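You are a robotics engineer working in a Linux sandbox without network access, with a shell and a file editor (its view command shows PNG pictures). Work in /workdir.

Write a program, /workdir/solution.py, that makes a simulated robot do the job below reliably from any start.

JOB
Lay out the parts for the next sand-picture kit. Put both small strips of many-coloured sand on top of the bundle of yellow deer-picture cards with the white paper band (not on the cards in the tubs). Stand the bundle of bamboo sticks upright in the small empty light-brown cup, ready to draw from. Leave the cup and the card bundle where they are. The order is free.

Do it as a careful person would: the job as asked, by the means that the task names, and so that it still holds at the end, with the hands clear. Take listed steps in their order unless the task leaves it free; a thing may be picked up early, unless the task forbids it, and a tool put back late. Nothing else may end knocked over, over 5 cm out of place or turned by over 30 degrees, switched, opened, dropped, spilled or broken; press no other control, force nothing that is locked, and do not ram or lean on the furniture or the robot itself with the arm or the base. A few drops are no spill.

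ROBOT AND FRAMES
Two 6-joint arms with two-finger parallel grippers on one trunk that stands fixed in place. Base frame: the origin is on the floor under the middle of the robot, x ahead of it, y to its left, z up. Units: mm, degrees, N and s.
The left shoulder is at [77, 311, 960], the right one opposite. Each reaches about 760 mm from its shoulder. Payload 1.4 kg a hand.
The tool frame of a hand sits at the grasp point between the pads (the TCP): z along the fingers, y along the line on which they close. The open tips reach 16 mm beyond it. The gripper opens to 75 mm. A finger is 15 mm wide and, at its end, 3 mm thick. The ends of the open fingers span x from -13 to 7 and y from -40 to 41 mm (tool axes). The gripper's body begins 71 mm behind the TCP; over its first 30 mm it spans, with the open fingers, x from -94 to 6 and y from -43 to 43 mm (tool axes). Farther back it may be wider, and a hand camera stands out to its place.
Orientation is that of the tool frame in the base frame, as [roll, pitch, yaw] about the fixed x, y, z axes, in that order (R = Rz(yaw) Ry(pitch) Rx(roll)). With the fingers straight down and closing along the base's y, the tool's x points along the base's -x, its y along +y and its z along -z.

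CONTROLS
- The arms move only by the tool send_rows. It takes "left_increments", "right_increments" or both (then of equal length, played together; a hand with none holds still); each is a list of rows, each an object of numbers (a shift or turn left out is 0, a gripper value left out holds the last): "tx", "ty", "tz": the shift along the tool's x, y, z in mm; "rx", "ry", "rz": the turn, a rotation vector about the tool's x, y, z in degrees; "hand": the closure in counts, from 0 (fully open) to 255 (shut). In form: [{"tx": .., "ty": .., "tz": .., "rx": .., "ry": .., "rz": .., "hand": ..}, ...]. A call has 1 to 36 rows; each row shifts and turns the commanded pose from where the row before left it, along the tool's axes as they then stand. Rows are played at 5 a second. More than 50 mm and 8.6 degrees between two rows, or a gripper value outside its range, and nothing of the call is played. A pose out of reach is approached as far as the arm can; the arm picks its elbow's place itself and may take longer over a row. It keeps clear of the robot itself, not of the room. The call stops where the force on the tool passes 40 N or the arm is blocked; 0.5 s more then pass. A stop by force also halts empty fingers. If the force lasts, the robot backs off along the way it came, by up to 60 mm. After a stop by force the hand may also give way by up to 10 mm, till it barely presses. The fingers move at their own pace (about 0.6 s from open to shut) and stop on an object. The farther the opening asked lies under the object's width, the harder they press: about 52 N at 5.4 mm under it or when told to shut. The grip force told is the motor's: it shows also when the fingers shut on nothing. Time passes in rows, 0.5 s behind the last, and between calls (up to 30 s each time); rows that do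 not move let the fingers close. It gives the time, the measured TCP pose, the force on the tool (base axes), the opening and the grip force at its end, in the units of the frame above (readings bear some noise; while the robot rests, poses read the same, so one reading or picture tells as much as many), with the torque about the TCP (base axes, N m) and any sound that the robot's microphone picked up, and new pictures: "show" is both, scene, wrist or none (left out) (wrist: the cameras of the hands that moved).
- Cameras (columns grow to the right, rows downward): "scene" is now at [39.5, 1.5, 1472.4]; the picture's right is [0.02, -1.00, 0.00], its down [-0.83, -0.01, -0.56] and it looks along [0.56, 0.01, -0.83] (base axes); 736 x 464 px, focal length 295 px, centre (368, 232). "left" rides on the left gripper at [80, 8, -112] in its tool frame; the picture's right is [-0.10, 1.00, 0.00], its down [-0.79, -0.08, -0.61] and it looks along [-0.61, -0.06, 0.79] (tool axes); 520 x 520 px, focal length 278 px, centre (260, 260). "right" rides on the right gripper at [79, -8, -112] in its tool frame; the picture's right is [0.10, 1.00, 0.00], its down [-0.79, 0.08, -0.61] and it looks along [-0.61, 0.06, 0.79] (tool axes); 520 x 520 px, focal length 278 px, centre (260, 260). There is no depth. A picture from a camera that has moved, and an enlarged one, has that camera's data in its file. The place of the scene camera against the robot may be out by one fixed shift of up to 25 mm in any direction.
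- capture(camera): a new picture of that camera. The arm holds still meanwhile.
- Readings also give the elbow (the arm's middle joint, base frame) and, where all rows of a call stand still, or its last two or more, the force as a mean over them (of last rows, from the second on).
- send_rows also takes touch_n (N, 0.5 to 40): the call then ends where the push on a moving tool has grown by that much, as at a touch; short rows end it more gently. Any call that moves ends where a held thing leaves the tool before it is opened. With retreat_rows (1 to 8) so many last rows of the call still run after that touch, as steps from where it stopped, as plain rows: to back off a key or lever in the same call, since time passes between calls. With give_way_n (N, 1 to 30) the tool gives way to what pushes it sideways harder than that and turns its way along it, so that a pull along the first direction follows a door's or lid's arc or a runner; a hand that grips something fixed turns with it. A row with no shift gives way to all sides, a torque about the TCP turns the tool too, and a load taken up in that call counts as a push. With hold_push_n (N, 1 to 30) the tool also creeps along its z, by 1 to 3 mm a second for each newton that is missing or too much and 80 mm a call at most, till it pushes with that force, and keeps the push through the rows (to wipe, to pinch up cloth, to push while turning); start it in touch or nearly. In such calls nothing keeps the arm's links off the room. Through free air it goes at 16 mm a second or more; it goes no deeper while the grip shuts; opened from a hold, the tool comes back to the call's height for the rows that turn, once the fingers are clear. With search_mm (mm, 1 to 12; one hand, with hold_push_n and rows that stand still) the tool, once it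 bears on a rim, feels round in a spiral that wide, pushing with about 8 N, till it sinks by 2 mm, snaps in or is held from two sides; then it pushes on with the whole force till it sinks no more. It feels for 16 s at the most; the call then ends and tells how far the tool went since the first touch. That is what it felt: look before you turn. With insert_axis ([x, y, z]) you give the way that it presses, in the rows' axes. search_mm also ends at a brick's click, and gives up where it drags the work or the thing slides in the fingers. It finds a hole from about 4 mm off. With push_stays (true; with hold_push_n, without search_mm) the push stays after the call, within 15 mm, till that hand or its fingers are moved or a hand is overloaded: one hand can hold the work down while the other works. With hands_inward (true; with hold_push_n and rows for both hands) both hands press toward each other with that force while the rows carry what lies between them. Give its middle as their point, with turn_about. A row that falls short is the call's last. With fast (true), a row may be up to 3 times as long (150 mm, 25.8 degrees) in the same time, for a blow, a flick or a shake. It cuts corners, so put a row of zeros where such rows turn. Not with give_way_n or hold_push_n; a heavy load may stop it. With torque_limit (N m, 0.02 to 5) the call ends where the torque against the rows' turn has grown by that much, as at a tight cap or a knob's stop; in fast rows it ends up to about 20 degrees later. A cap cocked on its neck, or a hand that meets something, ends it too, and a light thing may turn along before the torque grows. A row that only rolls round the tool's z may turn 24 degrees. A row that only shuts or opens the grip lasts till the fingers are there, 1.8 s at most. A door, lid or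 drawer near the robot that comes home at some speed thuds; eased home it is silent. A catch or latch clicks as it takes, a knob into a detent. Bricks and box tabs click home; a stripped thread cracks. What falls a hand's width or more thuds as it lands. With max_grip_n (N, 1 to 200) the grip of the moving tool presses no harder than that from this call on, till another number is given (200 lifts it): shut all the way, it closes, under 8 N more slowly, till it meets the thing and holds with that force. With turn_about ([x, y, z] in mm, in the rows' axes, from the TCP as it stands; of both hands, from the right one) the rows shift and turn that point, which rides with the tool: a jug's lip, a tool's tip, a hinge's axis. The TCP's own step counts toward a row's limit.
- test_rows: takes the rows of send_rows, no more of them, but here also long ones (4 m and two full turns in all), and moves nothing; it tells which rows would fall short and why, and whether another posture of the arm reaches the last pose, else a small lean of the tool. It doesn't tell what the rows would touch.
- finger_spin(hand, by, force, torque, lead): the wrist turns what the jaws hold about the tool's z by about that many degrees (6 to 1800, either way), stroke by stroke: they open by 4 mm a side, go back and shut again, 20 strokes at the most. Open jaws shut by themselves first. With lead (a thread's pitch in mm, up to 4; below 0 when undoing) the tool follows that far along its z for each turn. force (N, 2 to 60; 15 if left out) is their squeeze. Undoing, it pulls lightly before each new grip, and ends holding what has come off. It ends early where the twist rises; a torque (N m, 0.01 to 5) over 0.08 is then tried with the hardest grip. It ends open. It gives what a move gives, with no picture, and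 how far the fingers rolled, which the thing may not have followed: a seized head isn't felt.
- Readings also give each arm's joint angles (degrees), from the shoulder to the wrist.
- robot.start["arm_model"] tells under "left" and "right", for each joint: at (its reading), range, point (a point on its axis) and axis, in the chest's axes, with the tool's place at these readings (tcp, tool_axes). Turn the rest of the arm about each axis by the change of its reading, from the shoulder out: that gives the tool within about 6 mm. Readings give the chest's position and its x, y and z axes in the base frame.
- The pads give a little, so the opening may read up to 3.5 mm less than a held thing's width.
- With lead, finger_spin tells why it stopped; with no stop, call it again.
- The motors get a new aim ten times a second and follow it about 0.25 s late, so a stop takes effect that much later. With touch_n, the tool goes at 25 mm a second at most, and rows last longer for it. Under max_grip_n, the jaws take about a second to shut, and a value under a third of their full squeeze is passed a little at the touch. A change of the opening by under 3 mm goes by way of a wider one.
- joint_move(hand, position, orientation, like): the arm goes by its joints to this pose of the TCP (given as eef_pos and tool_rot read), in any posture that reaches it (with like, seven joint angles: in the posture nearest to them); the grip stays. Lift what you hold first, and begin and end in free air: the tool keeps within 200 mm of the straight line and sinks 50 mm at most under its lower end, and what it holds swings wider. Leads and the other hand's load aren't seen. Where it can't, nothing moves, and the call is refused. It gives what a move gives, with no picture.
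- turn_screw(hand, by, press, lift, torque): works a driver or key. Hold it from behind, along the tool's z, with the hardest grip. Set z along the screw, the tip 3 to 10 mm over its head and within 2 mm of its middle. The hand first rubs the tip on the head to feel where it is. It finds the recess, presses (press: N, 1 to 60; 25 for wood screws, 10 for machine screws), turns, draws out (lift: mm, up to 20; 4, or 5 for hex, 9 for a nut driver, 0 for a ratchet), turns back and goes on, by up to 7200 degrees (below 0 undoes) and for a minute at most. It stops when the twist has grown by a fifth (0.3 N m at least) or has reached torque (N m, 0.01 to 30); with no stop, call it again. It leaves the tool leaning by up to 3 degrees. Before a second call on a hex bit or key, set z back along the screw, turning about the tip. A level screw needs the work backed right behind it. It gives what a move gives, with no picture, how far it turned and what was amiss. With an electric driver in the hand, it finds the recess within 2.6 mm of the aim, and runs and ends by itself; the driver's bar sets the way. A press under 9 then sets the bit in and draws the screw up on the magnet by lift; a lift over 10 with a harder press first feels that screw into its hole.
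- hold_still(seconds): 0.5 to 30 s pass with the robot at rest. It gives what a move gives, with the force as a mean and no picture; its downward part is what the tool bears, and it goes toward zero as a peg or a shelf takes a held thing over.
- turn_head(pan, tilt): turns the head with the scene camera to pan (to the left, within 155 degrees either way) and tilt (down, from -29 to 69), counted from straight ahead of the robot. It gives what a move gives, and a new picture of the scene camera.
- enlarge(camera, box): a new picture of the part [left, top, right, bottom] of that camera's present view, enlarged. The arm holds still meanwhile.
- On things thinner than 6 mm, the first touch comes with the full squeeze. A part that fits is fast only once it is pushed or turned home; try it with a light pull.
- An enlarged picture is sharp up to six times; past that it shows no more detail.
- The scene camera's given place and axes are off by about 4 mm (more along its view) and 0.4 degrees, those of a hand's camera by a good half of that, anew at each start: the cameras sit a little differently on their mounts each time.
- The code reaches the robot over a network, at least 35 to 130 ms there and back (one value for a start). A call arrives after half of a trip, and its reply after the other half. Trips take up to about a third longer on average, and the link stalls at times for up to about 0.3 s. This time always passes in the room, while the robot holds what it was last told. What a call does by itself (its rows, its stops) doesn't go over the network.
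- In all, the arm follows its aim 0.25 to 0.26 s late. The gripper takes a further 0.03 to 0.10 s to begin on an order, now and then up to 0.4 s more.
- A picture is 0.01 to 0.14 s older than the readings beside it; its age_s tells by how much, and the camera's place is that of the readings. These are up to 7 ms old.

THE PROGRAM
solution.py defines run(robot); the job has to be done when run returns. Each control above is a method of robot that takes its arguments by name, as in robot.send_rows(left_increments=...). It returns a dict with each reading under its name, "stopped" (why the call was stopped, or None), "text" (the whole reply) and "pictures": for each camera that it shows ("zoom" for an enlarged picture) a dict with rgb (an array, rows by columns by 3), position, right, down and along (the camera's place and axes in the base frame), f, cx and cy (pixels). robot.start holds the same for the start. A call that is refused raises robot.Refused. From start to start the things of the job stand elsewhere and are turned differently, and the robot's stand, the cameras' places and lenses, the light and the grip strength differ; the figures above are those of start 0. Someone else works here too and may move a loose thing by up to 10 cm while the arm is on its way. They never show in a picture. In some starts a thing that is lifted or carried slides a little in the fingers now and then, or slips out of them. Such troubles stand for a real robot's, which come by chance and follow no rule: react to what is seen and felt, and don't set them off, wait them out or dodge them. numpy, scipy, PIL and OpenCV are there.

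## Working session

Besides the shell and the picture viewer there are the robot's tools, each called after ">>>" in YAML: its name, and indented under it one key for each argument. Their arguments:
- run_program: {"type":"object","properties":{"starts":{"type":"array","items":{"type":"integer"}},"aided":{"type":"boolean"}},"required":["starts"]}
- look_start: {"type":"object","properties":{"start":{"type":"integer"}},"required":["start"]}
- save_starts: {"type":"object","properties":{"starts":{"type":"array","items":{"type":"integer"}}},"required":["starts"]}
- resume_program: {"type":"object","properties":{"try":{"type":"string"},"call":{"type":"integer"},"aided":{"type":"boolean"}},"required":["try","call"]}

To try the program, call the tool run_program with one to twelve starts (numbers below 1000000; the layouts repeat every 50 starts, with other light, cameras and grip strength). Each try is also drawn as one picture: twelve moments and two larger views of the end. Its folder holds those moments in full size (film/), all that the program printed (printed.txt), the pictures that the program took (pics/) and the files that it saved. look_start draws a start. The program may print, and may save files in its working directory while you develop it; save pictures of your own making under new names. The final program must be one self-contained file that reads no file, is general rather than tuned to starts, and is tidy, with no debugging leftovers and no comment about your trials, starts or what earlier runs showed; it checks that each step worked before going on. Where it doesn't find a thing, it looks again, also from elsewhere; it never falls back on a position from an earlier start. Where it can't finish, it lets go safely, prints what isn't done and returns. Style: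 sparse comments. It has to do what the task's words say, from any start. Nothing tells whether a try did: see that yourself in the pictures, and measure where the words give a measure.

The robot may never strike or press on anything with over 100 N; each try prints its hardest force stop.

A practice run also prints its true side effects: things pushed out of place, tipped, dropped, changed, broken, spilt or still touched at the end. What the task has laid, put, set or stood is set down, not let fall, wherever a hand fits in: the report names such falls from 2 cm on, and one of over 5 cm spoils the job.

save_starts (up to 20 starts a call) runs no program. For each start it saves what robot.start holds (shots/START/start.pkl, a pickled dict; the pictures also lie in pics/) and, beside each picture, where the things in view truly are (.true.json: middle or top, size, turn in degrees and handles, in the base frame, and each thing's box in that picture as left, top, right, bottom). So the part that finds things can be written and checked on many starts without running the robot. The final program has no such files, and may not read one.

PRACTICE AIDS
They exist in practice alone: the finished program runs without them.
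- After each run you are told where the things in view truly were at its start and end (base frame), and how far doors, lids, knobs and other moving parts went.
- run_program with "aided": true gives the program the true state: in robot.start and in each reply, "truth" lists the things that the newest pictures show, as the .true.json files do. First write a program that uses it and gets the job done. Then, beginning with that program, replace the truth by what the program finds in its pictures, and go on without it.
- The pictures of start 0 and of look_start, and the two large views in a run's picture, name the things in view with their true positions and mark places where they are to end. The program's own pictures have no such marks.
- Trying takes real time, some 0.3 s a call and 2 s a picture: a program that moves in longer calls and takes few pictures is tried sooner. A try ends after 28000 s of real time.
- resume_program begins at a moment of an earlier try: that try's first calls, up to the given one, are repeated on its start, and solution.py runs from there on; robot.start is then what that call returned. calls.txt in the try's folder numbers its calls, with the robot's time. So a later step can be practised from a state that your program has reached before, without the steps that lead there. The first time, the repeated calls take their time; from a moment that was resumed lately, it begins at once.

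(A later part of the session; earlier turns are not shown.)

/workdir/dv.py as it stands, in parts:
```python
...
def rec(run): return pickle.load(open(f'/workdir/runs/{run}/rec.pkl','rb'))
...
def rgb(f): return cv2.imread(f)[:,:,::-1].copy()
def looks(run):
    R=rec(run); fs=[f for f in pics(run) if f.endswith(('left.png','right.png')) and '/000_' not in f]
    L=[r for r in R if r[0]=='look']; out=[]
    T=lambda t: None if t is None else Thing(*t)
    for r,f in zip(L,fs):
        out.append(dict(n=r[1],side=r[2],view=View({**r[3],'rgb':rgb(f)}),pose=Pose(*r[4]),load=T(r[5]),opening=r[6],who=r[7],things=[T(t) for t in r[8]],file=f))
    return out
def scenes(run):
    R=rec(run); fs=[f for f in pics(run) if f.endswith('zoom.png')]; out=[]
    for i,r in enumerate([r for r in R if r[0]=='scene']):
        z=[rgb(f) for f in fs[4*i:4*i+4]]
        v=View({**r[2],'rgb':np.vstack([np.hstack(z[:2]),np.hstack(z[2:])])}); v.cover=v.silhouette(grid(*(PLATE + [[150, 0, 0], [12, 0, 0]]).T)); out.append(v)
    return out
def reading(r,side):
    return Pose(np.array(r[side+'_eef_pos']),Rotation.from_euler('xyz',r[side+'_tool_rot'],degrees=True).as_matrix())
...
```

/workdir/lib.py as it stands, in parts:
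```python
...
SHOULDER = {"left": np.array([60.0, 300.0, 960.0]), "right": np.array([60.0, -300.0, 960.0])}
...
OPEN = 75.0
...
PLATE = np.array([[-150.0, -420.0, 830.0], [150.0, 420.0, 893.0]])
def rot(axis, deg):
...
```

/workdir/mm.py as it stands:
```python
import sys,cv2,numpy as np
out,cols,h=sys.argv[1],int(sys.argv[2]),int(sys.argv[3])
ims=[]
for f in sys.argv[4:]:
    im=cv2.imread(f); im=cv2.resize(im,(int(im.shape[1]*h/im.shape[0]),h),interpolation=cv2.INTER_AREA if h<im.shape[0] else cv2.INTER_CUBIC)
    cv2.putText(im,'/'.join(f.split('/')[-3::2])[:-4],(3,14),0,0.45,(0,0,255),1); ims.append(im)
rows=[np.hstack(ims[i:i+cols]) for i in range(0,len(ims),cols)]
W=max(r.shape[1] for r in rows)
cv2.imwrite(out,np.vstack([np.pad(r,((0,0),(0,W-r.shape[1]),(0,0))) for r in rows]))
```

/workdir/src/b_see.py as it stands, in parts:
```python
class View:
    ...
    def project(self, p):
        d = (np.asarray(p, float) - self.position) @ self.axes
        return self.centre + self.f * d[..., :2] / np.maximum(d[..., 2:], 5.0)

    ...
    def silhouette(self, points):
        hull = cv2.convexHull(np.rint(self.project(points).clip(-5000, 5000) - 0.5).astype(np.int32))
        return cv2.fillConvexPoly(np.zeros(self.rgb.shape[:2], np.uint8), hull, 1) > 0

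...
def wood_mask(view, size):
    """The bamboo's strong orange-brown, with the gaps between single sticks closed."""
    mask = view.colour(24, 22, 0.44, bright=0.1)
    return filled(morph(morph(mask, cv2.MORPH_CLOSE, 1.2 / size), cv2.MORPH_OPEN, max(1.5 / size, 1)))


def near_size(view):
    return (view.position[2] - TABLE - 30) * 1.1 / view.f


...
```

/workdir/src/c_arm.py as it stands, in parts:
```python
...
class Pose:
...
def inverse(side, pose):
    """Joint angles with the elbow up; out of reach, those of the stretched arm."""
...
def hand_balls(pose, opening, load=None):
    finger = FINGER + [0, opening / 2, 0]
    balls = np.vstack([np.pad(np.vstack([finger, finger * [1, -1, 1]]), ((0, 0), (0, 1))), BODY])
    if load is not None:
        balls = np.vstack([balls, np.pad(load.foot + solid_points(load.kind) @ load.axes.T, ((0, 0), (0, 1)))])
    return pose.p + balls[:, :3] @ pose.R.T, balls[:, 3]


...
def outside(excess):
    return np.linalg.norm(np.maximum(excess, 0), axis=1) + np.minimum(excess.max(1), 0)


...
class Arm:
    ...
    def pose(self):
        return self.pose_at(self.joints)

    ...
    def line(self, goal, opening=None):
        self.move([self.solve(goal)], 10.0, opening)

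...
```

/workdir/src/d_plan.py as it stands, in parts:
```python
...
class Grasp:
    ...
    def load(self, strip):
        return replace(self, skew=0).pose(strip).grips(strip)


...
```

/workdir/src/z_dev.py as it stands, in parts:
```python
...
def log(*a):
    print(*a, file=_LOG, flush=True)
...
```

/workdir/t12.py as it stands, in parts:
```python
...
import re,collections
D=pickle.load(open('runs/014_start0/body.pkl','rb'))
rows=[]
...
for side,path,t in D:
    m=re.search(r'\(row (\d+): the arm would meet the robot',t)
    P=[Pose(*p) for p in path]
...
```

```bash
cd /workdir && for s in 1 17 22; do echo == $s; grep -n "find_strips\|plan_strip\|find_cards" runs/015_start$s/log.txt | tail -3 | cut -c1-250; grep "look#" runs/015_start$s/log.txt | tail -1 | cut -c1-200; done; echo == 5; grep -v truth runs/015_start5/log.txt | tail -24 | cut -c1-220;  echo == 24; grep -v truth runs/015_start24/log.txt | head -28 | cut -c1-220; echo == 16;  grep -v truth runs/015_start16/log.txt | head -20 | cut -c1-220
```

```text
== 1
192:     find_cards cards [187.1 289.4 760. ] h17 z[  0.   0. 100.] sc0.97 seen0.42 0.5s
195:     find_strips ['strip [274.6 485.8 760. ] h8 z[  0.   0. 100.] sc1.01 seen1.00', 'strip [191.5 290.3 780. ] h-54 z[  0.   0. 100.] sc0.99 seen1.00']
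196:     plan_strip inf None None 1.7s
 61 look#12 o32.8 aligned=True off[ -0.1   0.1  -0.3  -0.9  -1.8  -2.3 -18.5   9.9  -1.1] p[196.2 288.8 835. ] shift[ 7.5 -1.5 -5.6] n3 0.2s
== 17
146:     find_cards cards [404.6 233.  760. ] h174 z[  0.   0. 100.] sc0.94 seen1.02 0.2s
149:     find_strips ['strip [679.7 -23.6 760. ] h-33 z[  0.   0. 100.] sc1.01 seen1.00', 'strip [631.8 261.3 760. ] h75 z[  0.   0. 100.] sc1.01 seen1.00']
150:     plan_strip inf None None 0.5s
 35 look#7 o43.2 aligned=True off[  0.   -0.    0.2   0.1   2.5  -1.9   4.9 -17.2  -0.4] p[ 512.  -136.4  873.2] shift[-1.5  1.7  0.5] n2 0.3s
== 22
145:     find_cards cards [391.2 -47.8 760. ] h84 z[  0.   0. 100.] sc0.94 seen1.02 0.6s
148:     find_strips ['strip [663.9  16.5 760. ] h-88 z[  0.   0. 100.] sc1.00 seen1.00', 'strip [632.3 108.  760. ] h120 z[  0.   0. 100.] sc1.01 seen1.00']
149:     plan_strip inf None None 0.6s
 34 look#7 o43.1 aligned=True off[ 0.4 -0.2 -0.1 -2.2  0.7 -0.   2.1 10.6 -0.3] p[ 398.6 -193.2  873.4] shift[2.4 0.5 3.5] n2 0.2s
== 5
     plan_strip 6.2 left Grasp(turn=0, lean=-10, slide=0, skew=0, spare=20) 5.2s
 42 t76 l lay_strip>take_strip>travel              via0 p[328.9 387.6 909.1] err[-0.2 -2.2 -0.9] tip133.1 F[0.7 0.3 1.1] o74.6
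 43 look#8 o74.6 aligned=True off[ -2.    0.2  -0.2  -0.1  -2.    0.1   7.9 -10.2   0.1] p[338.5 373.7 908.1] shift[ 2.  -1.9 -2.1] n1 0.2s
     find_strips ['strip [333.6 409.5 760. ] h77 z[  0.   0. 100.] sc1.00 seen1.00', 'strip [234.2 529.2 760. ] h23 z[  0.   0. 100.] sc0.90 seen1.00']
     plan_strip 6.4 left Grasp(turn=0, lean=-10, slide=0, skew=0, spare=20) 6.3s
 44 t84 l lay_strip>take_strip>travel              via0 p[332.9 409.2 817.4] err[-0.8 -0.7 -0.1] tip40.4 F[1.4 0.7 2.2] o74.6
 45 look#9 o74.6 aligned=True off[ -2.1   0.1   0.1  -0.5  -1.8   0.5   8.7 -11.8  -0. ] p[333.6 406.7 816.4] shift[ 1.9 -1.8 -2.3] n2 0.2s
     find_strips ['strip [333.8 409.6 760. ] h77 z[  0.   0. 100.] sc1.00 seen1.00']
 47 t88 l lay_strip>take_strip>settle>line         via0 p[334.4 410.9 791.6] err[0.5 0.9 1.1] tip14.7 F[-1.9 -2.4  2.8] o43.0
 48 t89 l lay_strip>take_strip>lower>line          via0 p[336.2 411.  783.7] err[2.3 1.1 2.1] tip6.8 F[-0.8  0.4  1. ] o43.0
 49 t90 l lay_strip>take_strip>lower>line          via0 p[333.9 410.6 777.4] err[-0.   0.6  1.4] tip0.5 F[-1.6 -2.   2. ] o43.0
 50 t91 l lay_strip>take_strip>lower>line          via0 p[334.2 410.1 777.3] err[0.3 0.1 1.3] tip0.3 F[-3.9 -2.4  0.8] o43.0
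    grip True o21.3
 53 t95 l lay_strip>take_strip>lift                via1 p[336.3 411.4 815.7] err[1.9 1.2 2.5] tip38.7 F[ 0.7  0.  -1.8] o21.3
 54 look#10 o21.3 aligned=True off[ -1.9   0.2   0.1  -0.6  -1.8   0.4   8.6 -11.9  -0. ] p[335.9 412.  815.2] shift[ 1.9 -1.8 -2.3] n2 0.2s
 55 t103 l lay_strip>travel                         via0 p[203.2 427.1 832.4] err[0.5 1.4 1. ] tip55.5 F[ 2.7  3.3 -1. ] o21.3
 56 look#11 o21.3 aligned=True off[ -0.9   0.4  -0.7   0.   -2.1   1.2  12.1 -17.7  -1.6] p[206.  426.5 833.2] shift[ 1.9 -1.8 -2.3] n2 0.2s
     find_cards cards [173.7 418.9 760. ] h159 z[  0.   0. 100.] sc0.96 seen0.71 0.3s
 57 t110 l lay_strip>settle>line                    via0 p[188.1 429.2 825.7] err[27.4  4.8 14.2] tip48.8 F[ 0.4 -0.7  1.2] o21.3
 58 t110 l lay_strip>settle>line                    via0 p[188.1 429.2 825.7] err[27.4  4.8 14.2] tip48.8 F[ 0.3 -0.4  2. ] o21.3
 59 t111 l lay_strip>settle>line                    via0 p[188.1 429.2 825.7] err[27.4  4.8 14.2] tip48.8 F[ 0.7 -0.5  1.3] o21.3
 60 t112 l lay_strip>settle>line                    via0 p[188.1 429.2 825.7] err[27.4  4.8 14.2] tip48.8 F[-0.1  0.   1. ] o21.3
 61 t113 l lay_strip>settle>line                    via0 p[188.1 429.2 825.7] err[27.4  4.8 14.2] tip48.8 F[1.2 0.2 1.6] o21.3
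  !! SETBACK in lay_strip the left hand does not settle
== 24
  1 t4 l survey>park>travel                       via0 p[  41.6  515.3 1039.8] err[ 0.6 -1.4  4.1] tip263.1 F[ 1.2  1.9 -0.2] o74.8
  2 t8 r survey>park>travel                       via0 p[  40.6 -514.1 1036.8] err[-0.4  2.6  1.1] tip260.1 F[ 1.  -3.8  3.6] o75.0
     find_cards cards [288.1  58.8 760. ] h13 z[  0.   0. 100.] sc0.92 seen1.03 0.4s
     find_cup cup [ 342.5 -159.5  760. ] h0 z[  0.   0. 100.] sc0.98 seen1.05 0.3s
     find_sticks sticks [ 229.9 -239.7  760. ] h0 z[  0.   0. 100.] sc0.90 seen1.04 0.2s
     find_strips ['strip [477.4  98.2 760. ] h-20 z[  0.   0. 100.] sc1.00 seen1.00', 'strip [355.1 178.8 760. ] h-90 z[  0.   0. 100.] sc1.01 seen1.00']
     plan_sticks 0.2 right (np.float64(19.550843438015658), 0) 0.1s
  8 t15 r stand_sticks>travel                      via2 p[ 210.4 -232.9  936.1] err[-0.7 -0.2 -0.9] tip160.0 F[-1.   1.3  1.3] o75.0
  9 look#0 o75.0 aligned=True off[-1.7  1.6 -0.4  0.9  0.6  0.6 16.6 -7.6  2.2] p[ 227.2 -246.9  935.9] shift[ 1.2  1.9 -1.7] n1 0.2s
     find_sticks sticks [ 229.4 -240.5  760. ] h0 z[  0.   0. 100.] sc0.81 seen1.03 0.1s
 10 t18 r stand_sticks>travel                      via0 p[ 241.9 -236.2  856.6] err[-0.8 -1.5 12.3] tip80.1 F[ 0.4 -0.7  2.4] o75.0
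 11 look#1 o75.0 aligned=True off[-2.1  1.1 -0.1  1.2  0.7  0.4 19.2 -6.8  1.6] p[ 242.4 -238.   856.3] shift[ 1.1  1.4 -1.7] n2 0.2s
     find_sticks sticks [ 229.4 -240.3  760. ] h0 z[  0.   0. 100.] sc0.91 seen1.03 0.1s
 12 t21 r stand_sticks>settle>line                 via0 p[ 227.4 -242.1  863.3] err[-0.6 -1.3 10.3] tip87.2 F[-4.4 -3.7 -1.2] o75.0
 13 t22 r stand_sticks>settle>line                 via0 p[ 226.4 -241.1  861.4] err[-1.7 -0.3  8.4] tip85.3 F[ 1.3 -0.7  2. ] o75.0
 14 t23 r stand_sticks>settle>line                 via0 p[ 227.2 -241.5  861.1] err[-0.8 -0.7  8.1] tip85.0 F[ 0.3 -0.2  0.9] o75.0
 15 t24 r stand_sticks>settle>line                 via0 p[ 226.7 -241.7  861. ] err[-1.3 -0.9  8. ] tip84.9 F[0.3 0.4 1. ] o75.0
 16 t26 r stand_sticks>settle>line                 via0 p[ 228.  -240.3  859.8] err[-0.   0.5  6.8] tip83.7 F[3.2 1.2 1.4] o75.0
 17 t27 r stand_sticks>lower>line                  via0 p[ 226.3 -240.8  858.7] err[-1.7 -0.1  9. ] tip82.6 F[ 1.7 -0.7  2. ] o75.0
 18 t28 r stand_sticks>settle>line                 via0 p[ 227.2 -240.3  851. ] err[-0.8  0.5 26. ] tip74.8 F[-0.2  0.1  1.7] o75.0
 19 t30 r stand_sticks>settle>line                 via0 p[ 227.8 -240.4  848.1] err[-0.2  0.4 23.1] tip72.0 F[ 2.1 -0.4  1.5] o75.0
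 20 t32 r stand_sticks>settle>line                 via0 p[ 227.8 -240.2  851.9] err[-0.2  0.6 26.9] tip75.7 F[ 0.  -0.3  1. ] o75.0
 21 t33 r stand_sticks>settle>line                 via0 p[ 228.1 -240.4  849.9] err[ 0.1  0.3 24.9] tip73.7 F[0.2 0.  1.2] o75.0
 22 t35 r stand_sticks>settle>line                 via0 p[ 227.  -240.4  852.3] err[-1.   0.4 27.3] tip76.2 F[ 1.3 -0.2  2.3] o75.0
  !! SETBACK in stand_sticks the right hand does not settle
 24 t38 r lift                                     via1 p[ 235.1 -237.7  899.5] err[ 3.   0.6 22.2] tip123.3 F[1.  0.4 0.1] o75.0
  !! SETBACK in survey the right arm has no clear way
  !! SETBACK in survey the right arm has no clear way
== 16
  1 t3 l survey>park>travel                       via0 p[  41.9  516.7 1035.6] err[ 0.9 -0.  -0.1] tip258.9 F[-0.6  0.1 -0.2] o75.0
  2 t7 r survey>park>travel                       via0 p[  38.2 -515.8 1036.2] err[-2.8  0.9  0.5] tip259.5 F[ 1.5 -2.2  3.4] o74.9
     find_cards cards [460.6 194.2 760. ] h11 z[  0.   0. 100.] sc0.94 seen1.03 0.4s
     find_cup cup [ 513.4 -123.1  760. ] h0 z[  0.   0. 100.] sc0.97 seen1.06 0.2s
     find_sticks sticks [ 444.8 -245.3  760. ] h0 z[  0.   0. 100.] sc0.90 seen1.10 0.5s
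     find_strips ['strip [616.4  63.1 760. ] h-91 z[  0.   0. 100.] sc1.01 seen1.00', 'strip [581.7 243.2 760. ] h107 z[  0.   0. 100.] sc1.01 seen1.00']
     plan_sticks 0.8 right (np.float64(8.096616713260577), 16) 0.2s
  8 t15 r stand_sticks>travel                      via0 p[ 426.  -249.6  936.1] err[ 1.  -1.5 -0.9] tip160.0 F[-6.  -0.7 -1.6] o74.9
  9 look#0 o74.9 aligned=True off[ 1.   1.6 -0.6  2.   1.1 -2.3 32.6 -1.7  5.3] p[ 451.8 -251.3  935.7] shiftNone n0 0.2s
     find_sticks None 0.1s
  !! SETBACK in sticks_again the sticks are not where they were
 10 t20 r survey>park>travel                       via0 p[  73.3 -512.8 1039.9] err[0.7 0.9 1.5] tip263.4 F[ 2.3 -5.2  3.5] o74.9
     find_cards cards [460.7 194.2 760. ] h11 z[  0.   0. 100.] sc0.94 seen1.03 0.3s
     find_cup cup [ 513.6 -123.   760. ] h0 z[  0.   0. 100.] sc0.98 seen1.06 0.3s
     find_sticks sticks [ 444.9 -245.3  760. ] h0 z[  0.   0. 100.] sc0.90 seen1.10 0.4s
     find_strips ['strip [616.5  63.1 760. ] h-92 z[  0.   0. 100.] sc1.01 seen1.00', 'strip [581.8 243.2 760. ] h107 z[  0.   0. 100.] sc1.01 seen1.00']
     plan_sticks 0.5 right (np.float64(8.095061725425841), 8) 0.1s
 16 t27 r stand_sticks>travel                      via0 p[ 429.1 -247.2  937.8] err[4.  0.9 0.8] tip161.8 F[-7.4 -1.6 -2.4] o74.9
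 17 look#1 o74.9 aligned=True off[ 0.9  1.6 -0.6  2.   1.2 -2.3 32.8 -2.   5.1] p[ 429.4 -247.6  937.2] shiftNone n0 0.3s
     find_sticks sticks [ 444.6 -245.2  760. ] h0 z[  0.   0. 100.] sc0.83 seen1.06 0.1s
```

```bash
cd /workdir && python3 - <<'E'
from dv import *
import re
for run in sorted(glob.glob('runs/01[035]_start*')):
    for r in rec(run.split('/')[-1]):
        if r[0]=='call' and 'out of reach' in r[4]['text']:
            print(run,r[1],[l[-110:] for l in r[4]['text'].splitlines() if 'out of reach' in l])
E
python3 mm.py v/m.png 2 460 runs/015_start5/film/11* runs/015_start24/film/11*
```

```text
runs/013_start1 85 ["d as far as the arm can: row 12 (row 12: the arm would meet the robot's body; short by 5.0 mm and 2.0 degrees)"]
runs/013_start1 87 ["hed as far as the arm can: row 2 (row 2: the arm would meet the robot's body; short by 5.0 mm and 1.0 degrees)"]
runs/013_start1 88 ["hed as far as the arm can: row 5 (row 5: the arm would meet the robot's body; short by 3.0 mm and 0.0 degrees)"]
runs/013_start1 89 ["hed as far as the arm can: row 5 (row 5: the arm would meet the robot's body; short by 4.0 mm and 1.0 degrees)"]
runs/013_start1 90 ["hed as far as the arm can: row 5 (row 5: the arm would meet the robot's body; short by 4.0 mm and 0.0 degrees)"]
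runs/013_start1 91 ["hed as far as the arm can: row 5 (row 5: the arm would meet the robot's body; short by 4.0 mm and 1.0 degrees)"]
runs/015_start24 10 ["hed as far as the arm can: row 6 (row 6: the arm would meet the robot's body; short by 7.0 mm and 4.0 degrees)"]
runs/015_start24 17 ["hed as far as the arm can: row 3 (row 3: the arm would meet the robot's body; short by 3.0 mm and 1.0 degrees)"]
runs/015_start24 18 ["hed as far as the arm can: row 4 (row 4: the arm would meet the robot's body; short by 6.0 mm and 1.0 degrees)"]
runs/015_start24 19 ["hed as far as the arm can: row 6 (row 6: the arm would meet the robot's body; short by 4.0 mm and 1.0 degrees)"]
runs/015_start24 20 ["hed as far as the arm can: row 5 (row 5: the arm would meet the robot's body; short by 4.0 mm and 1.0 degrees)"]
runs/015_start24 21 ["hed as far as the arm can: row 6 (row 6: the arm would meet the robot's body; short by 4.0 mm and 1.0 degrees)"]
runs/015_start24 22 ["hed as far as the arm can: row 5 (row 5: the arm would meet the robot's body; short by 4.0 mm and 1.0 degrees)"]
runs/015_start5 57 ["hed as far as the arm can: row 5 (row 5: the arm would meet the robot's body; short by 4.0 mm and 6.0 degrees)"]
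runs/015_start5 58 ["hed as far as the arm can: row 1 (row 1: the arm would meet the robot's body; short by 0.0 mm and 4.0 degrees)"]
runs/015_start5 59 ["hed as far as the arm can: row 1 (row 1: the arm would meet the robot's body; short by 0.0 mm and 4.0 degrees)"]
runs/015_start5 60 ["hed as far as the arm can: row 1 (row 1: the arm would meet the robot's body; short by 1.0 mm and 4.0 degrees)"]
runs/015_start5 61 ["hed as far as the arm can: row 1 (row 1: the arm would meet the robot's body; short by 0.0 mm and 4.0 degrees)"]
```

View /workdir/v/m.png

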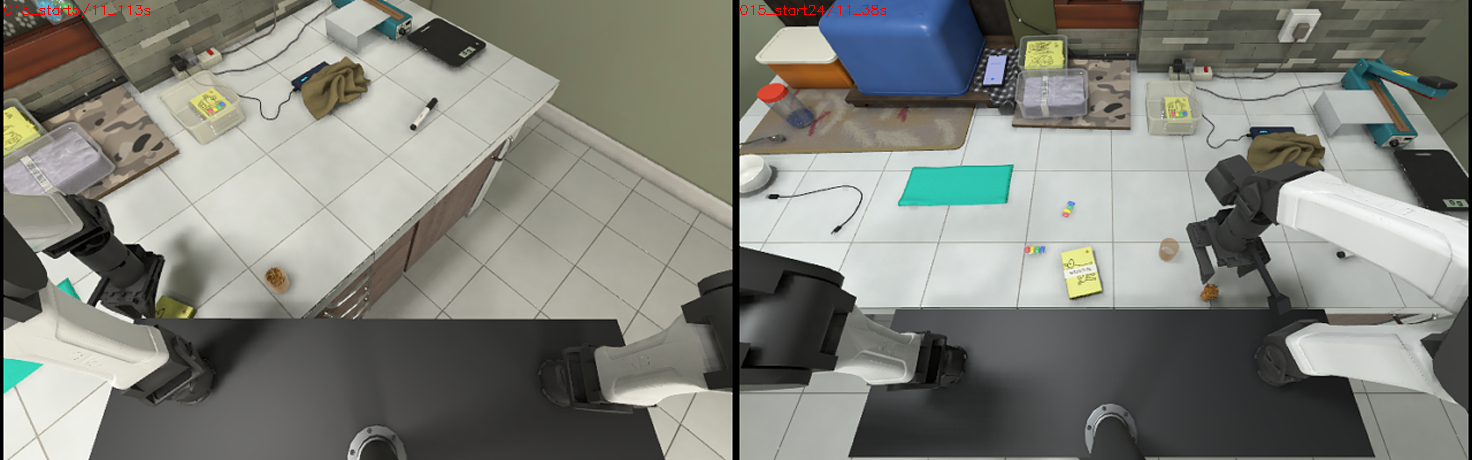

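```bash
cd /workdir && cat > t14.py <<'E'
from dv import *
def parts(pose,o):
    pts,rad=hand_balls(pose,o)
    cam=(pts-pose.p)@pose.R[:,0]>10
    plate=outside(abs(pts-PLATE.mean(0))-(PLATE[1]-PLATE[0])/2)-rad
    sh=np.min([np.maximum(np.hypot(*(pts-s)[:,:2].T)-60,abs(pts[:,2]-970)-80) for s in SHOULDER.values()],0)-rad
    f=lambda d,m:'%.0f %s %s'%(d[m].min(),((pts[m][d[m].argmin()]-pose.p)@pose.R).round(),pts[m][d[m].argmin()].round())
    return f'plate/hand {f(plate,~cam)} plate/cam {f(plate,cam)} sh/hand {f(sh,~cam)} sh/cam {f(sh,cam)}'
if __name__=='__main__':
  for run,side in (('013_start1','left'),('015_start24','right'),('015_start5','left')):
    for r in rec(run):
        if r[0]=='call' and 'out of reach' in r[4]['text']:
            P=reading(r[4],side); print(run,r[1],inverse(side,P).round(),parts(P,r[4][side+'_opening']))
E
python3 t14.py; ls runs/015_start24/pics | tail -5; python3 mm.py v/m.png 3 500 runs/015_start24/film/00* runs/015_start24/film/09* $(ls runs/015_start24/pics/*right.png | tail -1)
```

```text
013_start1 85 [  1.   6. 140.  51.   6. -14.] plate/hand 18 [ 6. 30. 10.] [168. 301. 828.] plate/cam 62 [  50.    8. -118.] [171. 282. 964.] sh/hand 52 [ 6. 33. -4.] [172. 305. 842.] sh/cam 1 [  87.    8. -120.] [138. 273. 977.]
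013_start1 87 [  2.   8. 140.  50.   6. -14.] plate/hand 20 [ 6. 30. 10.] [168. 300. 823.] plate/cam 58 [  87.    8. -120.] [140. 273. 973.] sh/hand 54 [  6.  37. -13.] [173. 310. 845.] sh/cam 3 [  87.    8. -120.] [140. 273. 973.]
013_start1 88 [  2.   8. 140.  50.   6. -14.] plate/hand 18 [ 6. 30. 10.] [168. 301. 825.] plate/cam 60 [  50.    8. -118.] [173. 284. 961.] sh/hand 52 [ 6. 33. -4.] [171. 305. 838.] sh/cam 3 [  87.    8. -120.] [140. 274. 975.]
013_start1 89 [  2.   8. 139.  51.   6. -14.] plate/hand 19 [ 6. 30. 10.] [168. 300. 826.] plate/cam 60 [  87.    8. -120.] [141. 273. 975.] sh/hand 52 [ 6. 33. -4.] [172. 305. 839.] sh/cam 4 [  87.    8. -120.] [141. 273. 975.]
013_start1 90 [  2.   8. 140.  51.   6. -14.] plate/hand 18 [ 6. 30. 10.] [168. 301. 826.] plate/cam 61 [  50.    8. -118.] [173. 283. 962.] sh/hand 51 [ 6. 33. -4.] [171. 305. 839.] sh/cam 3 [  87.    8. -120.] [141. 273. 976.]
013_start1 91 [  2.   7. 140.  51.   6. -14.] plate/hand 18 [ 6. 30. 10.] [168. 301. 828.] plate/cam 62 [  50.    8. -118.] [173. 284. 964.] sh/hand 51 [ 6. 33. -4.] [171. 305. 841.] sh/cam 3 [  87.    8. -120.] [140. 273. 977.]
015_start24 10 [ 23. -10. 142.  41.  -0.   8.] plate/hand 50 [  6.  64. -37.] [ 200. -163.  895.] plate/cam 50 [  87.   -8. -120.] [ 130. -258.  965.] sh/hand 83 [ -44.    0. -166.] [ 249. -220. 1028.] sh/cam 0 [  87.   -8. -120.] [ 130. -258.  965.]
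015_start24 17 [ 24.  -7. 140.  46.  -1.   6.] plate/hand 34 [  6.  63. -37.] [ 184. -167.  897.] plate/cam 62 [  87.   -8. -120.] [ 129. -262.  977.] sh/hand 87 [ -44.   -0. -166.] [ 250. -214. 1026.] sh/cam -3 [  87.   -8. -120.] [ 129. -262.  977.]
015_start24 18 [ 24.  -6. 141.  44.  -1.   7.] plate/hand 36 [  6.  63. -37.] [ 186. -166.  889.] plate/cam 55 [  87.   -8. -120.] [ 130. -260.  970.] sh/hand 88 [ -44.    0. -166.] [ 252. -214. 1018.] sh/cam -2 [  87.   -8. -120.] [ 130. -260.  970.]
015_start24 19 [ 24.  -5. 141.  43.  -1.   7.] plate/hand 36 [  6.  64. -48.] [ 186. -165.  897.] plate/cam 52 [  87.   -8. -120.] [ 130. -260.  967.] sh/hand 88 [ -44.   -0. -166.] [ 252. -213. 1015.] sh/cam -2 [  87.   -8. -120.] [ 130. -260.  967.]
015_start24 20 [ 24.  -6. 141.  44.  -1.   7.] plate/hand 37 [  6.  63. -37.] [ 187. -166.  890.] plate/cam 56 [  87.   -8. -120.] [ 130. -260.  971.] sh/hand 89 [ -44.   -0. -166.] [ 252. -214. 1019.] sh/cam -1 [  87.   -8. -120.] [ 130. -260.  971.]
015_start24 21 [ 24.  -6. 141.  44.  -1.   7.] plate/hand 37 [  6.  63. -37.] [ 187. -166.  888.] plate/cam 54 [  87.   -8. -120.] [ 130. -260.  969.] sh/hand 89 [ -44.    0. -166.] [ 252. -214. 1017.] sh/cam -1 [  87.   -8. -120.] [ 130. -260.  969.]
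015_start24 22 [ 24.  -6. 141.  45.  -1.   7.] plate/hand 36 [  6.  63. -37.] [ 186. -166.  891.] plate/cam 56 [  87.   -8. -120.] [ 129. -260.  971.] sh/hand 88 [ -44.    0. -166.] [ 252. -215. 1019.] sh/cam -2 [  87.   -8. -120.] [ 129. -260.  971.]
015_start5 57 [ 39.   6. 138.  42.  -4.  35.] plate/hand 21 [  6. -18.  -4.] [171. 423. 830.] plate/cam 41 [  87.   -8. -120.] [104. 429. 955.] sh/hand 90 [  2. -40. -62.] [183. 401. 887.] sh/cam 54 [  87.   -8. -120.] [104. 429. 955.]
015_start5 58 [ 39.   6. 138.  42.  -4.  35.] plate/hand 21 [  6. -18.  -4.] [171. 423. 830.] plate/cam 41 [  87.   -8. -120.] [104. 429. 955.] sh/hand 90 [  2. -40. -62.] [183. 401. 887.] sh/cam 54 [  87.   -8. -120.] [104. 429. 955.]
015_start5 59 [ 39.   6. 138.  42.  -4.  35.] plate/hand 21 [  6. -18.  -4.] [171. 423. 830.] plate/cam 41 [  87.   -8. -120.] [104. 429. 955.] sh/hand 90 [  2. -40. -62.] [183. 401. 887.] sh/cam 54 [  87.   -8. -120.] [104. 429. 955.]
015_start5 60 [ 39.   6. 138.  42.  -4.  35.] plate/hand 21 [  6. -18.  -4.] [171. 423. 830.] plate/cam 41 [  87.   -8. -120.] [104. 429. 955.] sh/hand 90 [  2. -40. -62.] [183. 401. 887.] sh/cam 54 [  87.   -8. -120.] [104. 429. 955.]
015_start5 61 [ 39.   6. 138.  42.  -4.  35.] plate/hand 21 [  6. -18.  -4.] [171. 423. 830.] plate/cam 41 [  87.   -8. -120.] [104. 429. 955.] sh/hand 90 [  2. -40. -62.] [183. 401. 887.] sh/cam 54 [  87.   -8. -120.] [104. 429. 955.]
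008_zoom.png
011_right.json
011_right.png
013_right.json
013_right.png
```

View /workdir/v/m.png

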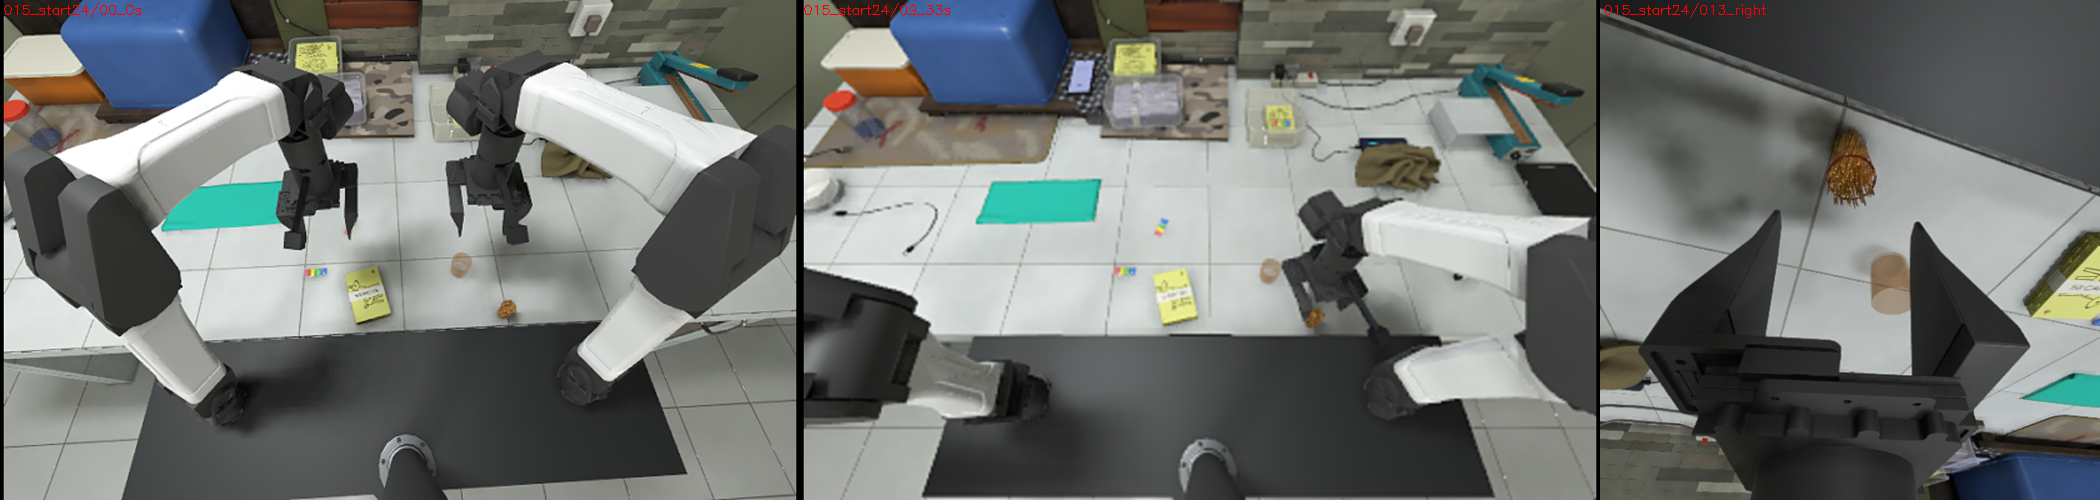

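```bash
cd /workdir && cat > t15.py <<'E'
from t14 import *
import re
D=pickle.load(open('runs/014_start0/body.pkl','rb'))
img=np.full((900,1400,3),255,np.uint8)
def px(a,b,k): return (int(50+k*700+a*3.5),int(880-(b-840)*4)) if k==0 else (int(50+k*700+a*3.5),int(450-b*3.5))
def put(side,P,col,rad):
    q=inverse(side,P); c=P.p+P.R@[87,0,-120]-SHOULDER[side]*[1,1,0]; c=rot(2,-q[0])@c
    if abs(c[1])<45: cv2.circle(img,px(c[0],c[2],0),rad,col,-1)
    if 925<c[2]<1000 and c[0]<170: cv2.circle(img,px(c[0],c[1],1),rad,col,-1)
for side,path,t in D:
    m=re.search(r'\(row (\d+): the arm would meet the robot',t); P=[Pose(*p) for p in path]
    k=int(m.group(1))-1 if m else len(P)
    for p in P[6:k]: put(side,p,(0,170,0) if side=='left' else (200,120,0),2)
    if m and k>6: put(side,P[k],(0,0,255),4)
for run,side in (('013_start1','left'),('015_start24','right')):
    for r in rec(run):
        if r[0]=='call' and 'out of reach' in r[4]['text']: put(side,reading(r[4],side),(255,0,255),5)
for a in range(0,181,20):
    for k in (0,1): cv2.putText(img,str(a),(px(a,850,k)[0],895),0,.4,(0,0,0)); cv2.line(img,(px(a,850,k)[0],0),(px(a,850,k)[0],880),(220,220,220))
for z in range(860,1061,20): cv2.putText(img,str(z),(5,px(0,z,0)[1]),0,.4,(0,0,0))
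cv2.imwrite('v/m.png',img)
E
python3 t15.py
```

```text
(no output)
```

View /workdir/v/m.png

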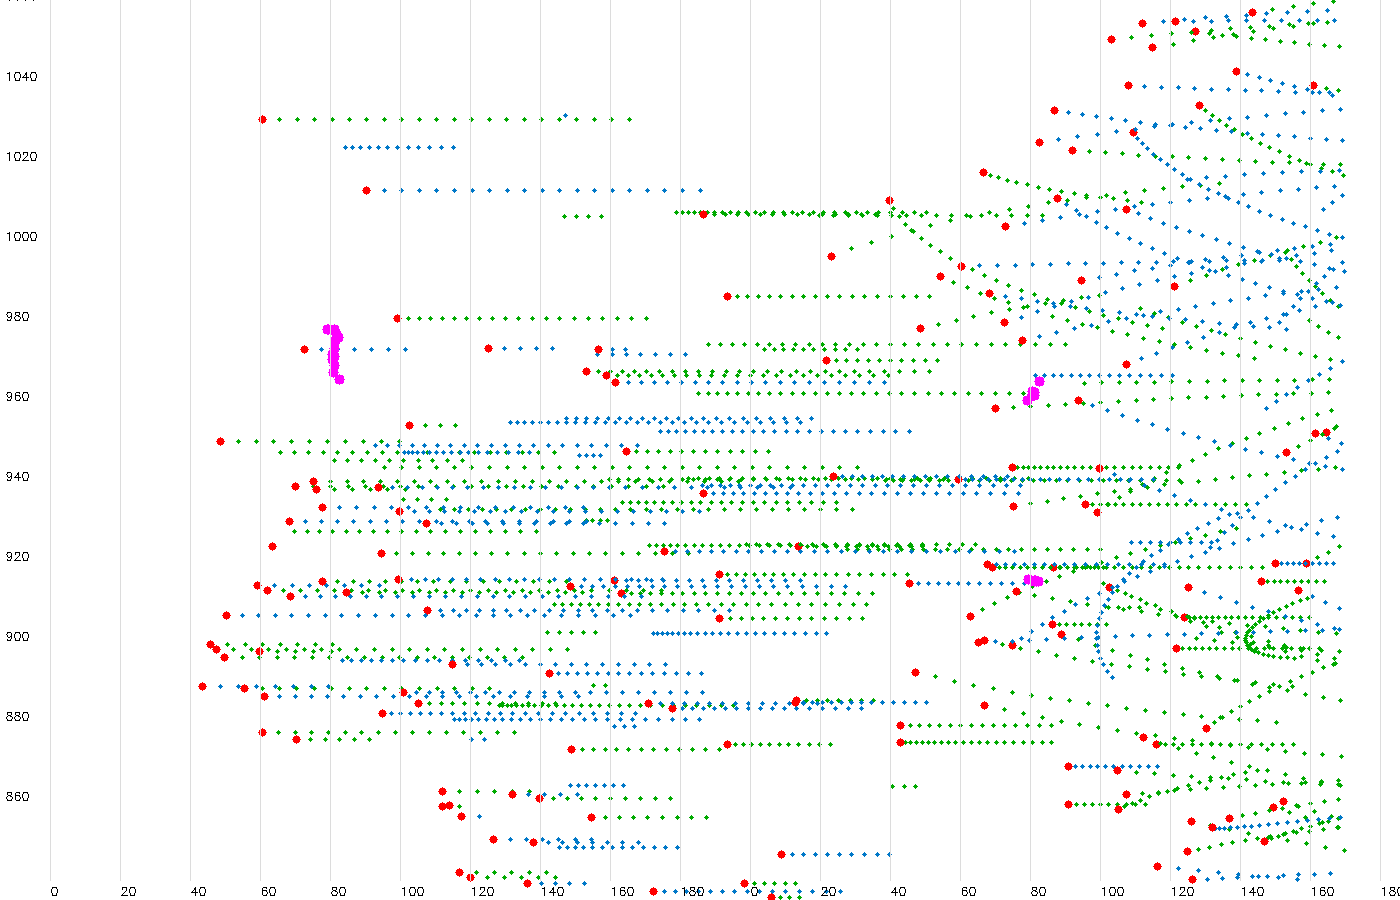

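```bash
cd /workdir && cat > t16.py <<'E'
from t14 import *
import re
from scipy.optimize import minimize
D=pickle.load(open('runs/014_start0/body.pkl','rb'))
OK=[];BAD=[]
for side,path,t in D:
    m=re.search(r'\(row (\d+): the arm would meet the robot',t); P=[Pose(*p) for p in path]
    k=int(m.group(1))-1 if m else len(P)
    if k>7:
        OK+= [(side,P[j]) for j in range(k-1,6,-4)]
        if m: BAD.append((side,P[k]))
def prep(L):
    pts=np.array([hand_balls(P,OPEN)[0]*[1,1 if s=='left' else -1,1] for s,P in L]); return pts
A,B=prep(OK),prep(BAD); loc,rad=hand_balls(Pose(np.zeros(3),np.eye(3)),OPEN)
cam=loc[:,0]>60; stalk=(loc[:,0]>10)&~cam; big=rad>30
def dist(pts,x):
    X,Y,Zt,Zb,mc,mb,rs,rb=x
    e=np.stack([pts[...,0]-X,abs(pts[...,1])-Y,np.maximum(pts[...,2]-Zt,Zb-pts[...,2])],-1)
    plate=np.linalg.norm(np.maximum(e,0),axis=-1)+np.minimum(e.max(-1),0)
    r=np.hypot(pts[...,0]-60,abs(pts[...,1])-300)
    sh=np.maximum(r-np.interp(pts[...,2],[870,950],[rb,rs]),abs(pts[...,2]-950)-100)
    R=rad+mc*cam+mb*big
    return (plate-R),(sh-R)
def loss(x):
    a=np.minimum(*dist(A,x)).min(1); b=np.minimum(*dist(B,x)).min(1)
    return np.log1p((np.maximum(-a,0)/3)**2).sum()+np.log1p((np.maximum(b,0)/3)**2).sum()
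if __name__=='__main__':
  r=minimize(loss,[165,440,850,820,0,0,55,40],method='Powell',options=dict(xtol=.5,ftol=1e-3)); x=r.x; print(x,r.fun,len(A),len(B))
  b=np.minimum(*dist(B,x)).min(1); a=np.minimum(*dist(A,x)).min(1)
  print('bad',np.percentile(b,[0,10,50,90,95,99,100]),'ok',np.percentile(a,[0,1,5,10]))
  for i in np.argsort(-b)[:14]:
    p,s=dist(B[i],x); j=p.argmin(); k=s.argmin(); print('%.0f'%b[i],'plate %.0f'%p[j],loc[j].round(),B[i][j].round(),'sh %.0f'%s[k],loc[k].round(),B[i][k].round(),inverse(*BAD[i]).round())
E
time python3 t16.py
```

```text
[159.3 426.7 859.9 783.6  -9.2 -52.6  51.1  36. ] 92.32488168479728 2262 374
bad [-13.5  -5.3  -1.9   1.8   3.5  11.6  16.4] ok [-8.5 -3.1  0.5  2.4]
16 plate 16 [  6. -64. -37.] [175. 411. 862.] sh 19 [  87.   -8. -120.] [139. 310. 933.] [-24.  -8. 148.  32.   2.  15.]
13 plate 13 [  2.   0. -62.] [168. 423. 881.] sh 31 [  87.    8. -120.] [ 74. 383. 895.] [-50. -22. 160.  19. -14. -29.]
12 plate 27 [  6. -40.  16.] [177. 439. 876.] sh 12 [  87.   -8. -120.] [134. 318. 973.] [-36. -27. 145.  42.   7.  19.]
12 plate 15 [  6. -64. -37.] [174. 348. 863.] sh 12 [  87.   -8. -120.] [119. 257. 936.] [ -3. -13. 152.  35.   3.  25.]
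12 plate 12 [  6. -38. -37.] [ 98. 439. 861.] sh 12 [  87.   -8. -120.] [119. 339. 923.] [-64. -16. 154.  29.   5.  21.]
10 plate 10 [  6. -40.  16.] [169. 285. 782.] sh 15 [  87.   -8. -120.] [115. 248. 930.] [ 14.   6. 148.  34.  -3.  19.]
9 plate 9 [  87.   -8. -120.] [ 89. 399. 882.] sh 44 [  87.    8. -120.] [ 99. 387. 882.] [-53.  -3. 154.  10.  -5. -14.]
8 plate 14 [ -7. -38.  16.] [142. 295. 874.] sh 8 [  6. -64. -58.] [118. 309. 949.] [-21. -19. 145.  64. -10.  48.]
6 plate 6 [  87.   -8. -120.] [178. 357. 861.] sh 82 [  87.   -8. -120.] [178. 357. 861.] [-26.  -9. 159. -10.   4.   5.]
6 plate 6 [  87.   -8. -120.] [111. 363. 879.] sh 16 [  87.    8. -120.] [105. 348. 879.] [ -5.  -5. 162.  13.  -5. -25.]
5 plate 5 [ 6. 38. 16.] [134. 351. 865.] sh 13 [-17.  64. -58.] [111. 336. 943.] [-42. -31. 148.  64. -19. -93.]
5 plate 5 [ -7. -40.  16.] [158. 313. 865.] sh 14 [-39. -64. -58.] [107. 339. 927.] [-54. -27. 152.  59. -16.  73.]
5 plate 5 [  6. -64. -58.] [157. 432. 831.] sh 128 [  6. -64. -58.] [157. 432. 831.] [-50.  10. 146.  18.  14.  66.]
5 plate 5 [  87.    8. -120.] [177. 403. 856.] sh 106 [  87.   -8. -120.] [186. 389. 856.] [ 37.  13. 144.   1.   1.   2.]
real	0m40.124s
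user	0m36.828s
sys	0m3.437s
```

```bash
cd /workdir && cat > t17.py <<'E'
from dv import *
import re
ims=[]
def draw(v,shift):
    im=v.rgb.copy()
    for (X,Y,Z),col in (((150,420,893),(255,0,0)),((150,420,850),(0,255,0)),((150,420,795),(0,160,255))):
        pts=[[X,y,Z] for y in np.linspace(-Y,Y,160)]+[[x,s*Y,Z] for x in np.linspace(-50,X,30) for s in(1,-1)]
        pts=np.array(pts)+shift; d=(pts-v.position)@v.axes
        for u in v.project(pts[d[:,2]>10]): cv2.circle(im,tuple(int(a) for a in u.clip(-999,9999)),1,col,-1)
    return im
for run,i in (('013_start1',11),('013_start1',16),('015_start5',11),('015_start24',0)):
    l=looks(run)[i]; line=[x for x in open(f'runs/{run}/log.txt') if f'look#{i} ' in x][0]
    off=np.array(re.search(r'off\[(.*?)\]',line).group(1).split(),float)
    ims.append(draw(l['view'],off[6:]))
s=draw(scenes('015_start24')[0],off[6:]); s=cv2.resize(s[520:],(2080,int((s.shape[0]-520)*2080/s.shape[1])))
cv2.imwrite('v/m.png',np.vstack([np.hstack(ims),s])[:,:,::-1])
E
python3 t17.py
```

```text
(no output)
```

View /workdir/v/m.png

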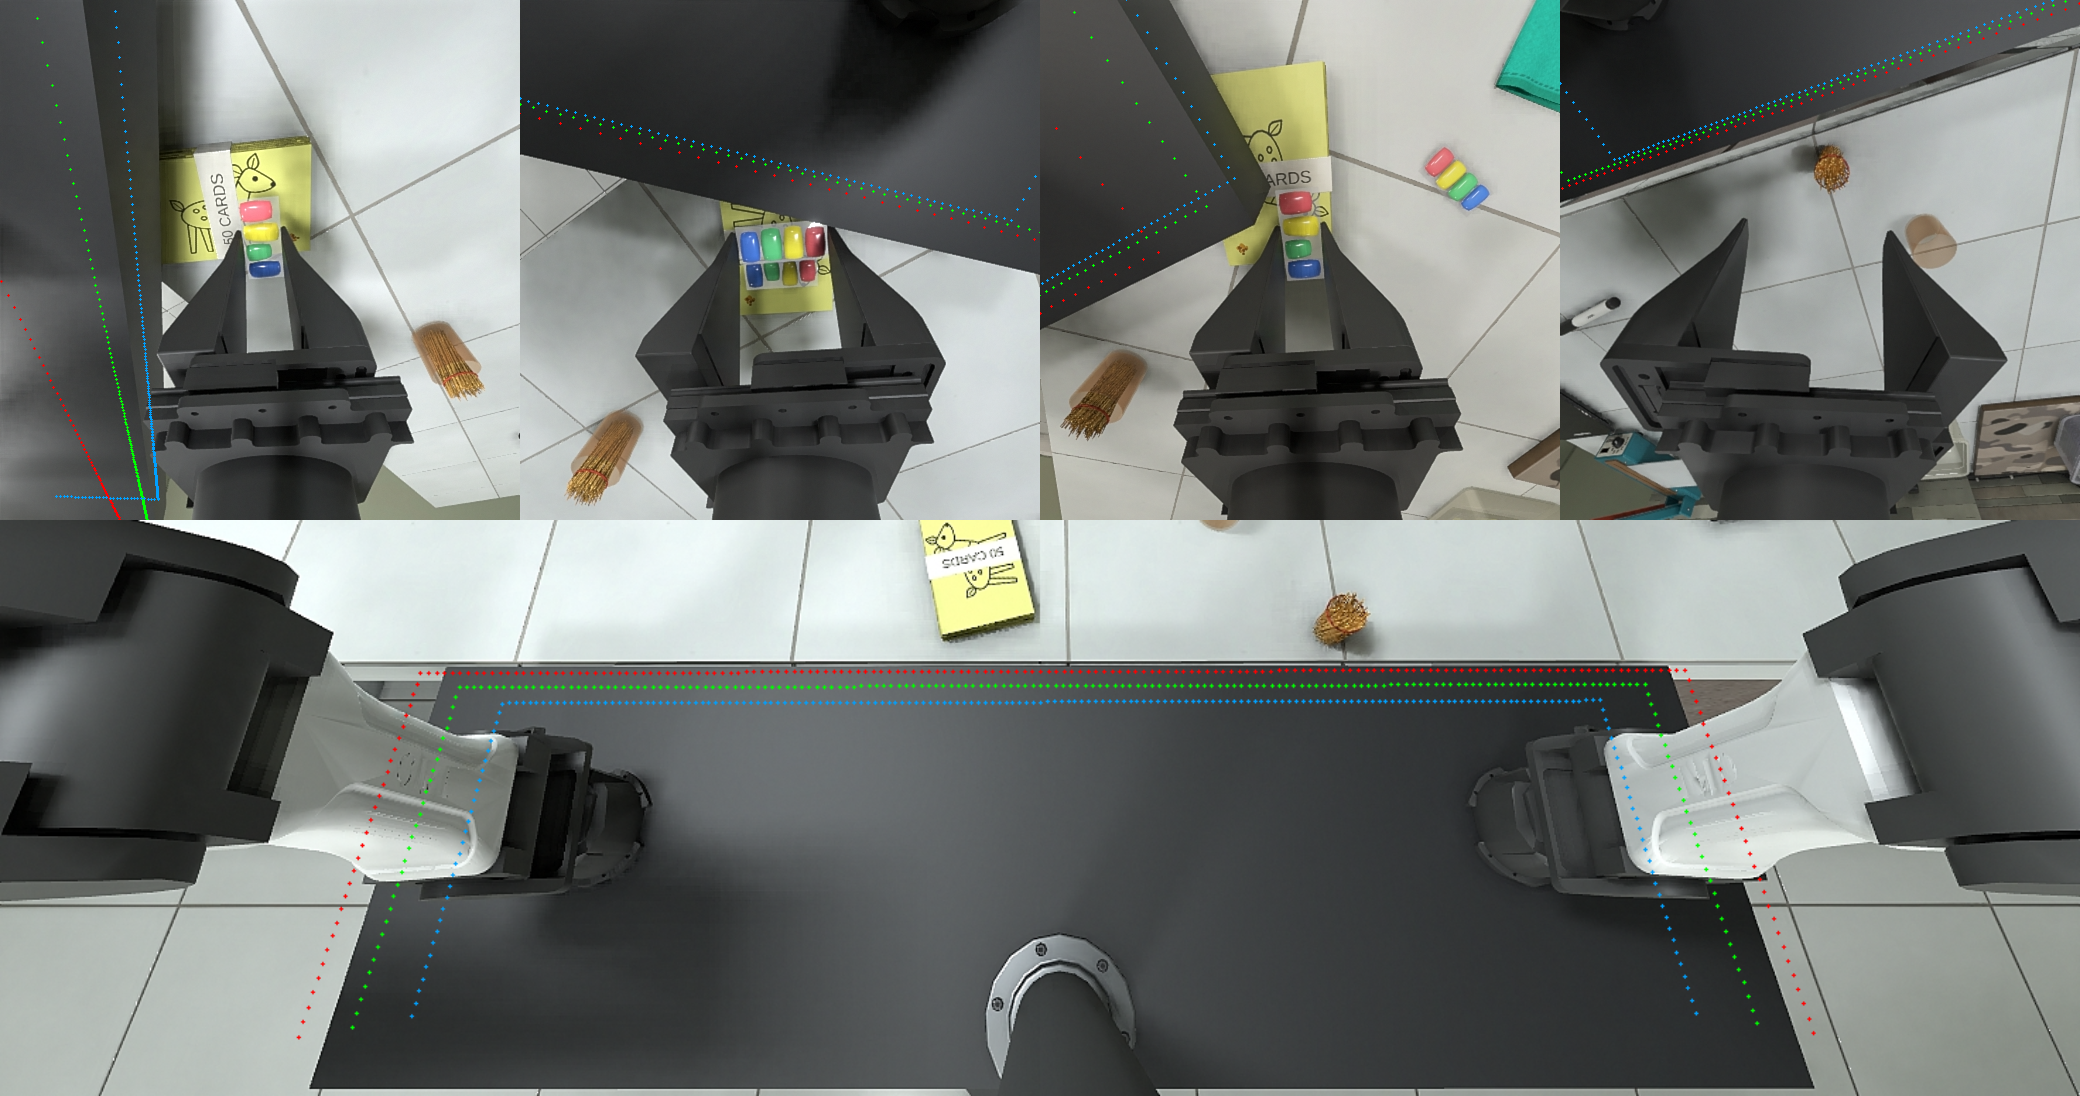

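```bash
cd /workdir && cat > t18.py <<'E'
from dv import *
import sys
ims=[]
for run,i in (('015_start16',0),('015_start16',1),('015_start24',0),('015_start16',2)):
    l=looks(run)[i]; v=l['view']; m=wood_mask(v,near_size(v)); t=[t for t in l['things'] if t.kind=='sticks'][0]
    c=v.project(t.middle).astype(int); im=v.rgb.copy()
    cv2.drawContours(im,cv2.findContours(m.astype(np.uint8),0,1)[0],-1,(0,255,0),1)
    cv2.drawContours(im,cv2.findContours(v.silhouette(t.points).astype(np.uint8),0,1)[0],-1,(0,0,255),1)
    cr=lambda a:cv2.resize(a[c[1]-50:c[1]+50,c[0]-50:c[0]+50],(400,400),interpolation=cv2.INTER_NEAREST)
    ims.append(np.vstack([cv2.resize(v.rgb,(400,400)),cr(v.rgb),cr(im)]))
cv2.imwrite('v/m.png',np.hstack(ims)[:,:,::-1])
E
python3 t18.py; grep -h "find_sticks" runs/01[035]*/log.txt | grep -o "sc0\.[0-9]*\|None" | sort | uniq -c | tr '\n' ' '
```

```text
      1 None       1 sc0.77       1 sc0.78       5 sc0.79       3 sc0.80       1 sc0.81       3 sc0.82       5 sc0.83       3 sc0.84       4 sc0.85       5 sc0.86       5 sc0.87       4 sc0.88       8 sc0.89      14 sc0.90      24 sc0.91      30 sc0.92      30 sc0.93      16 sc0.94      12 sc0.95       1 sc0.96 
```

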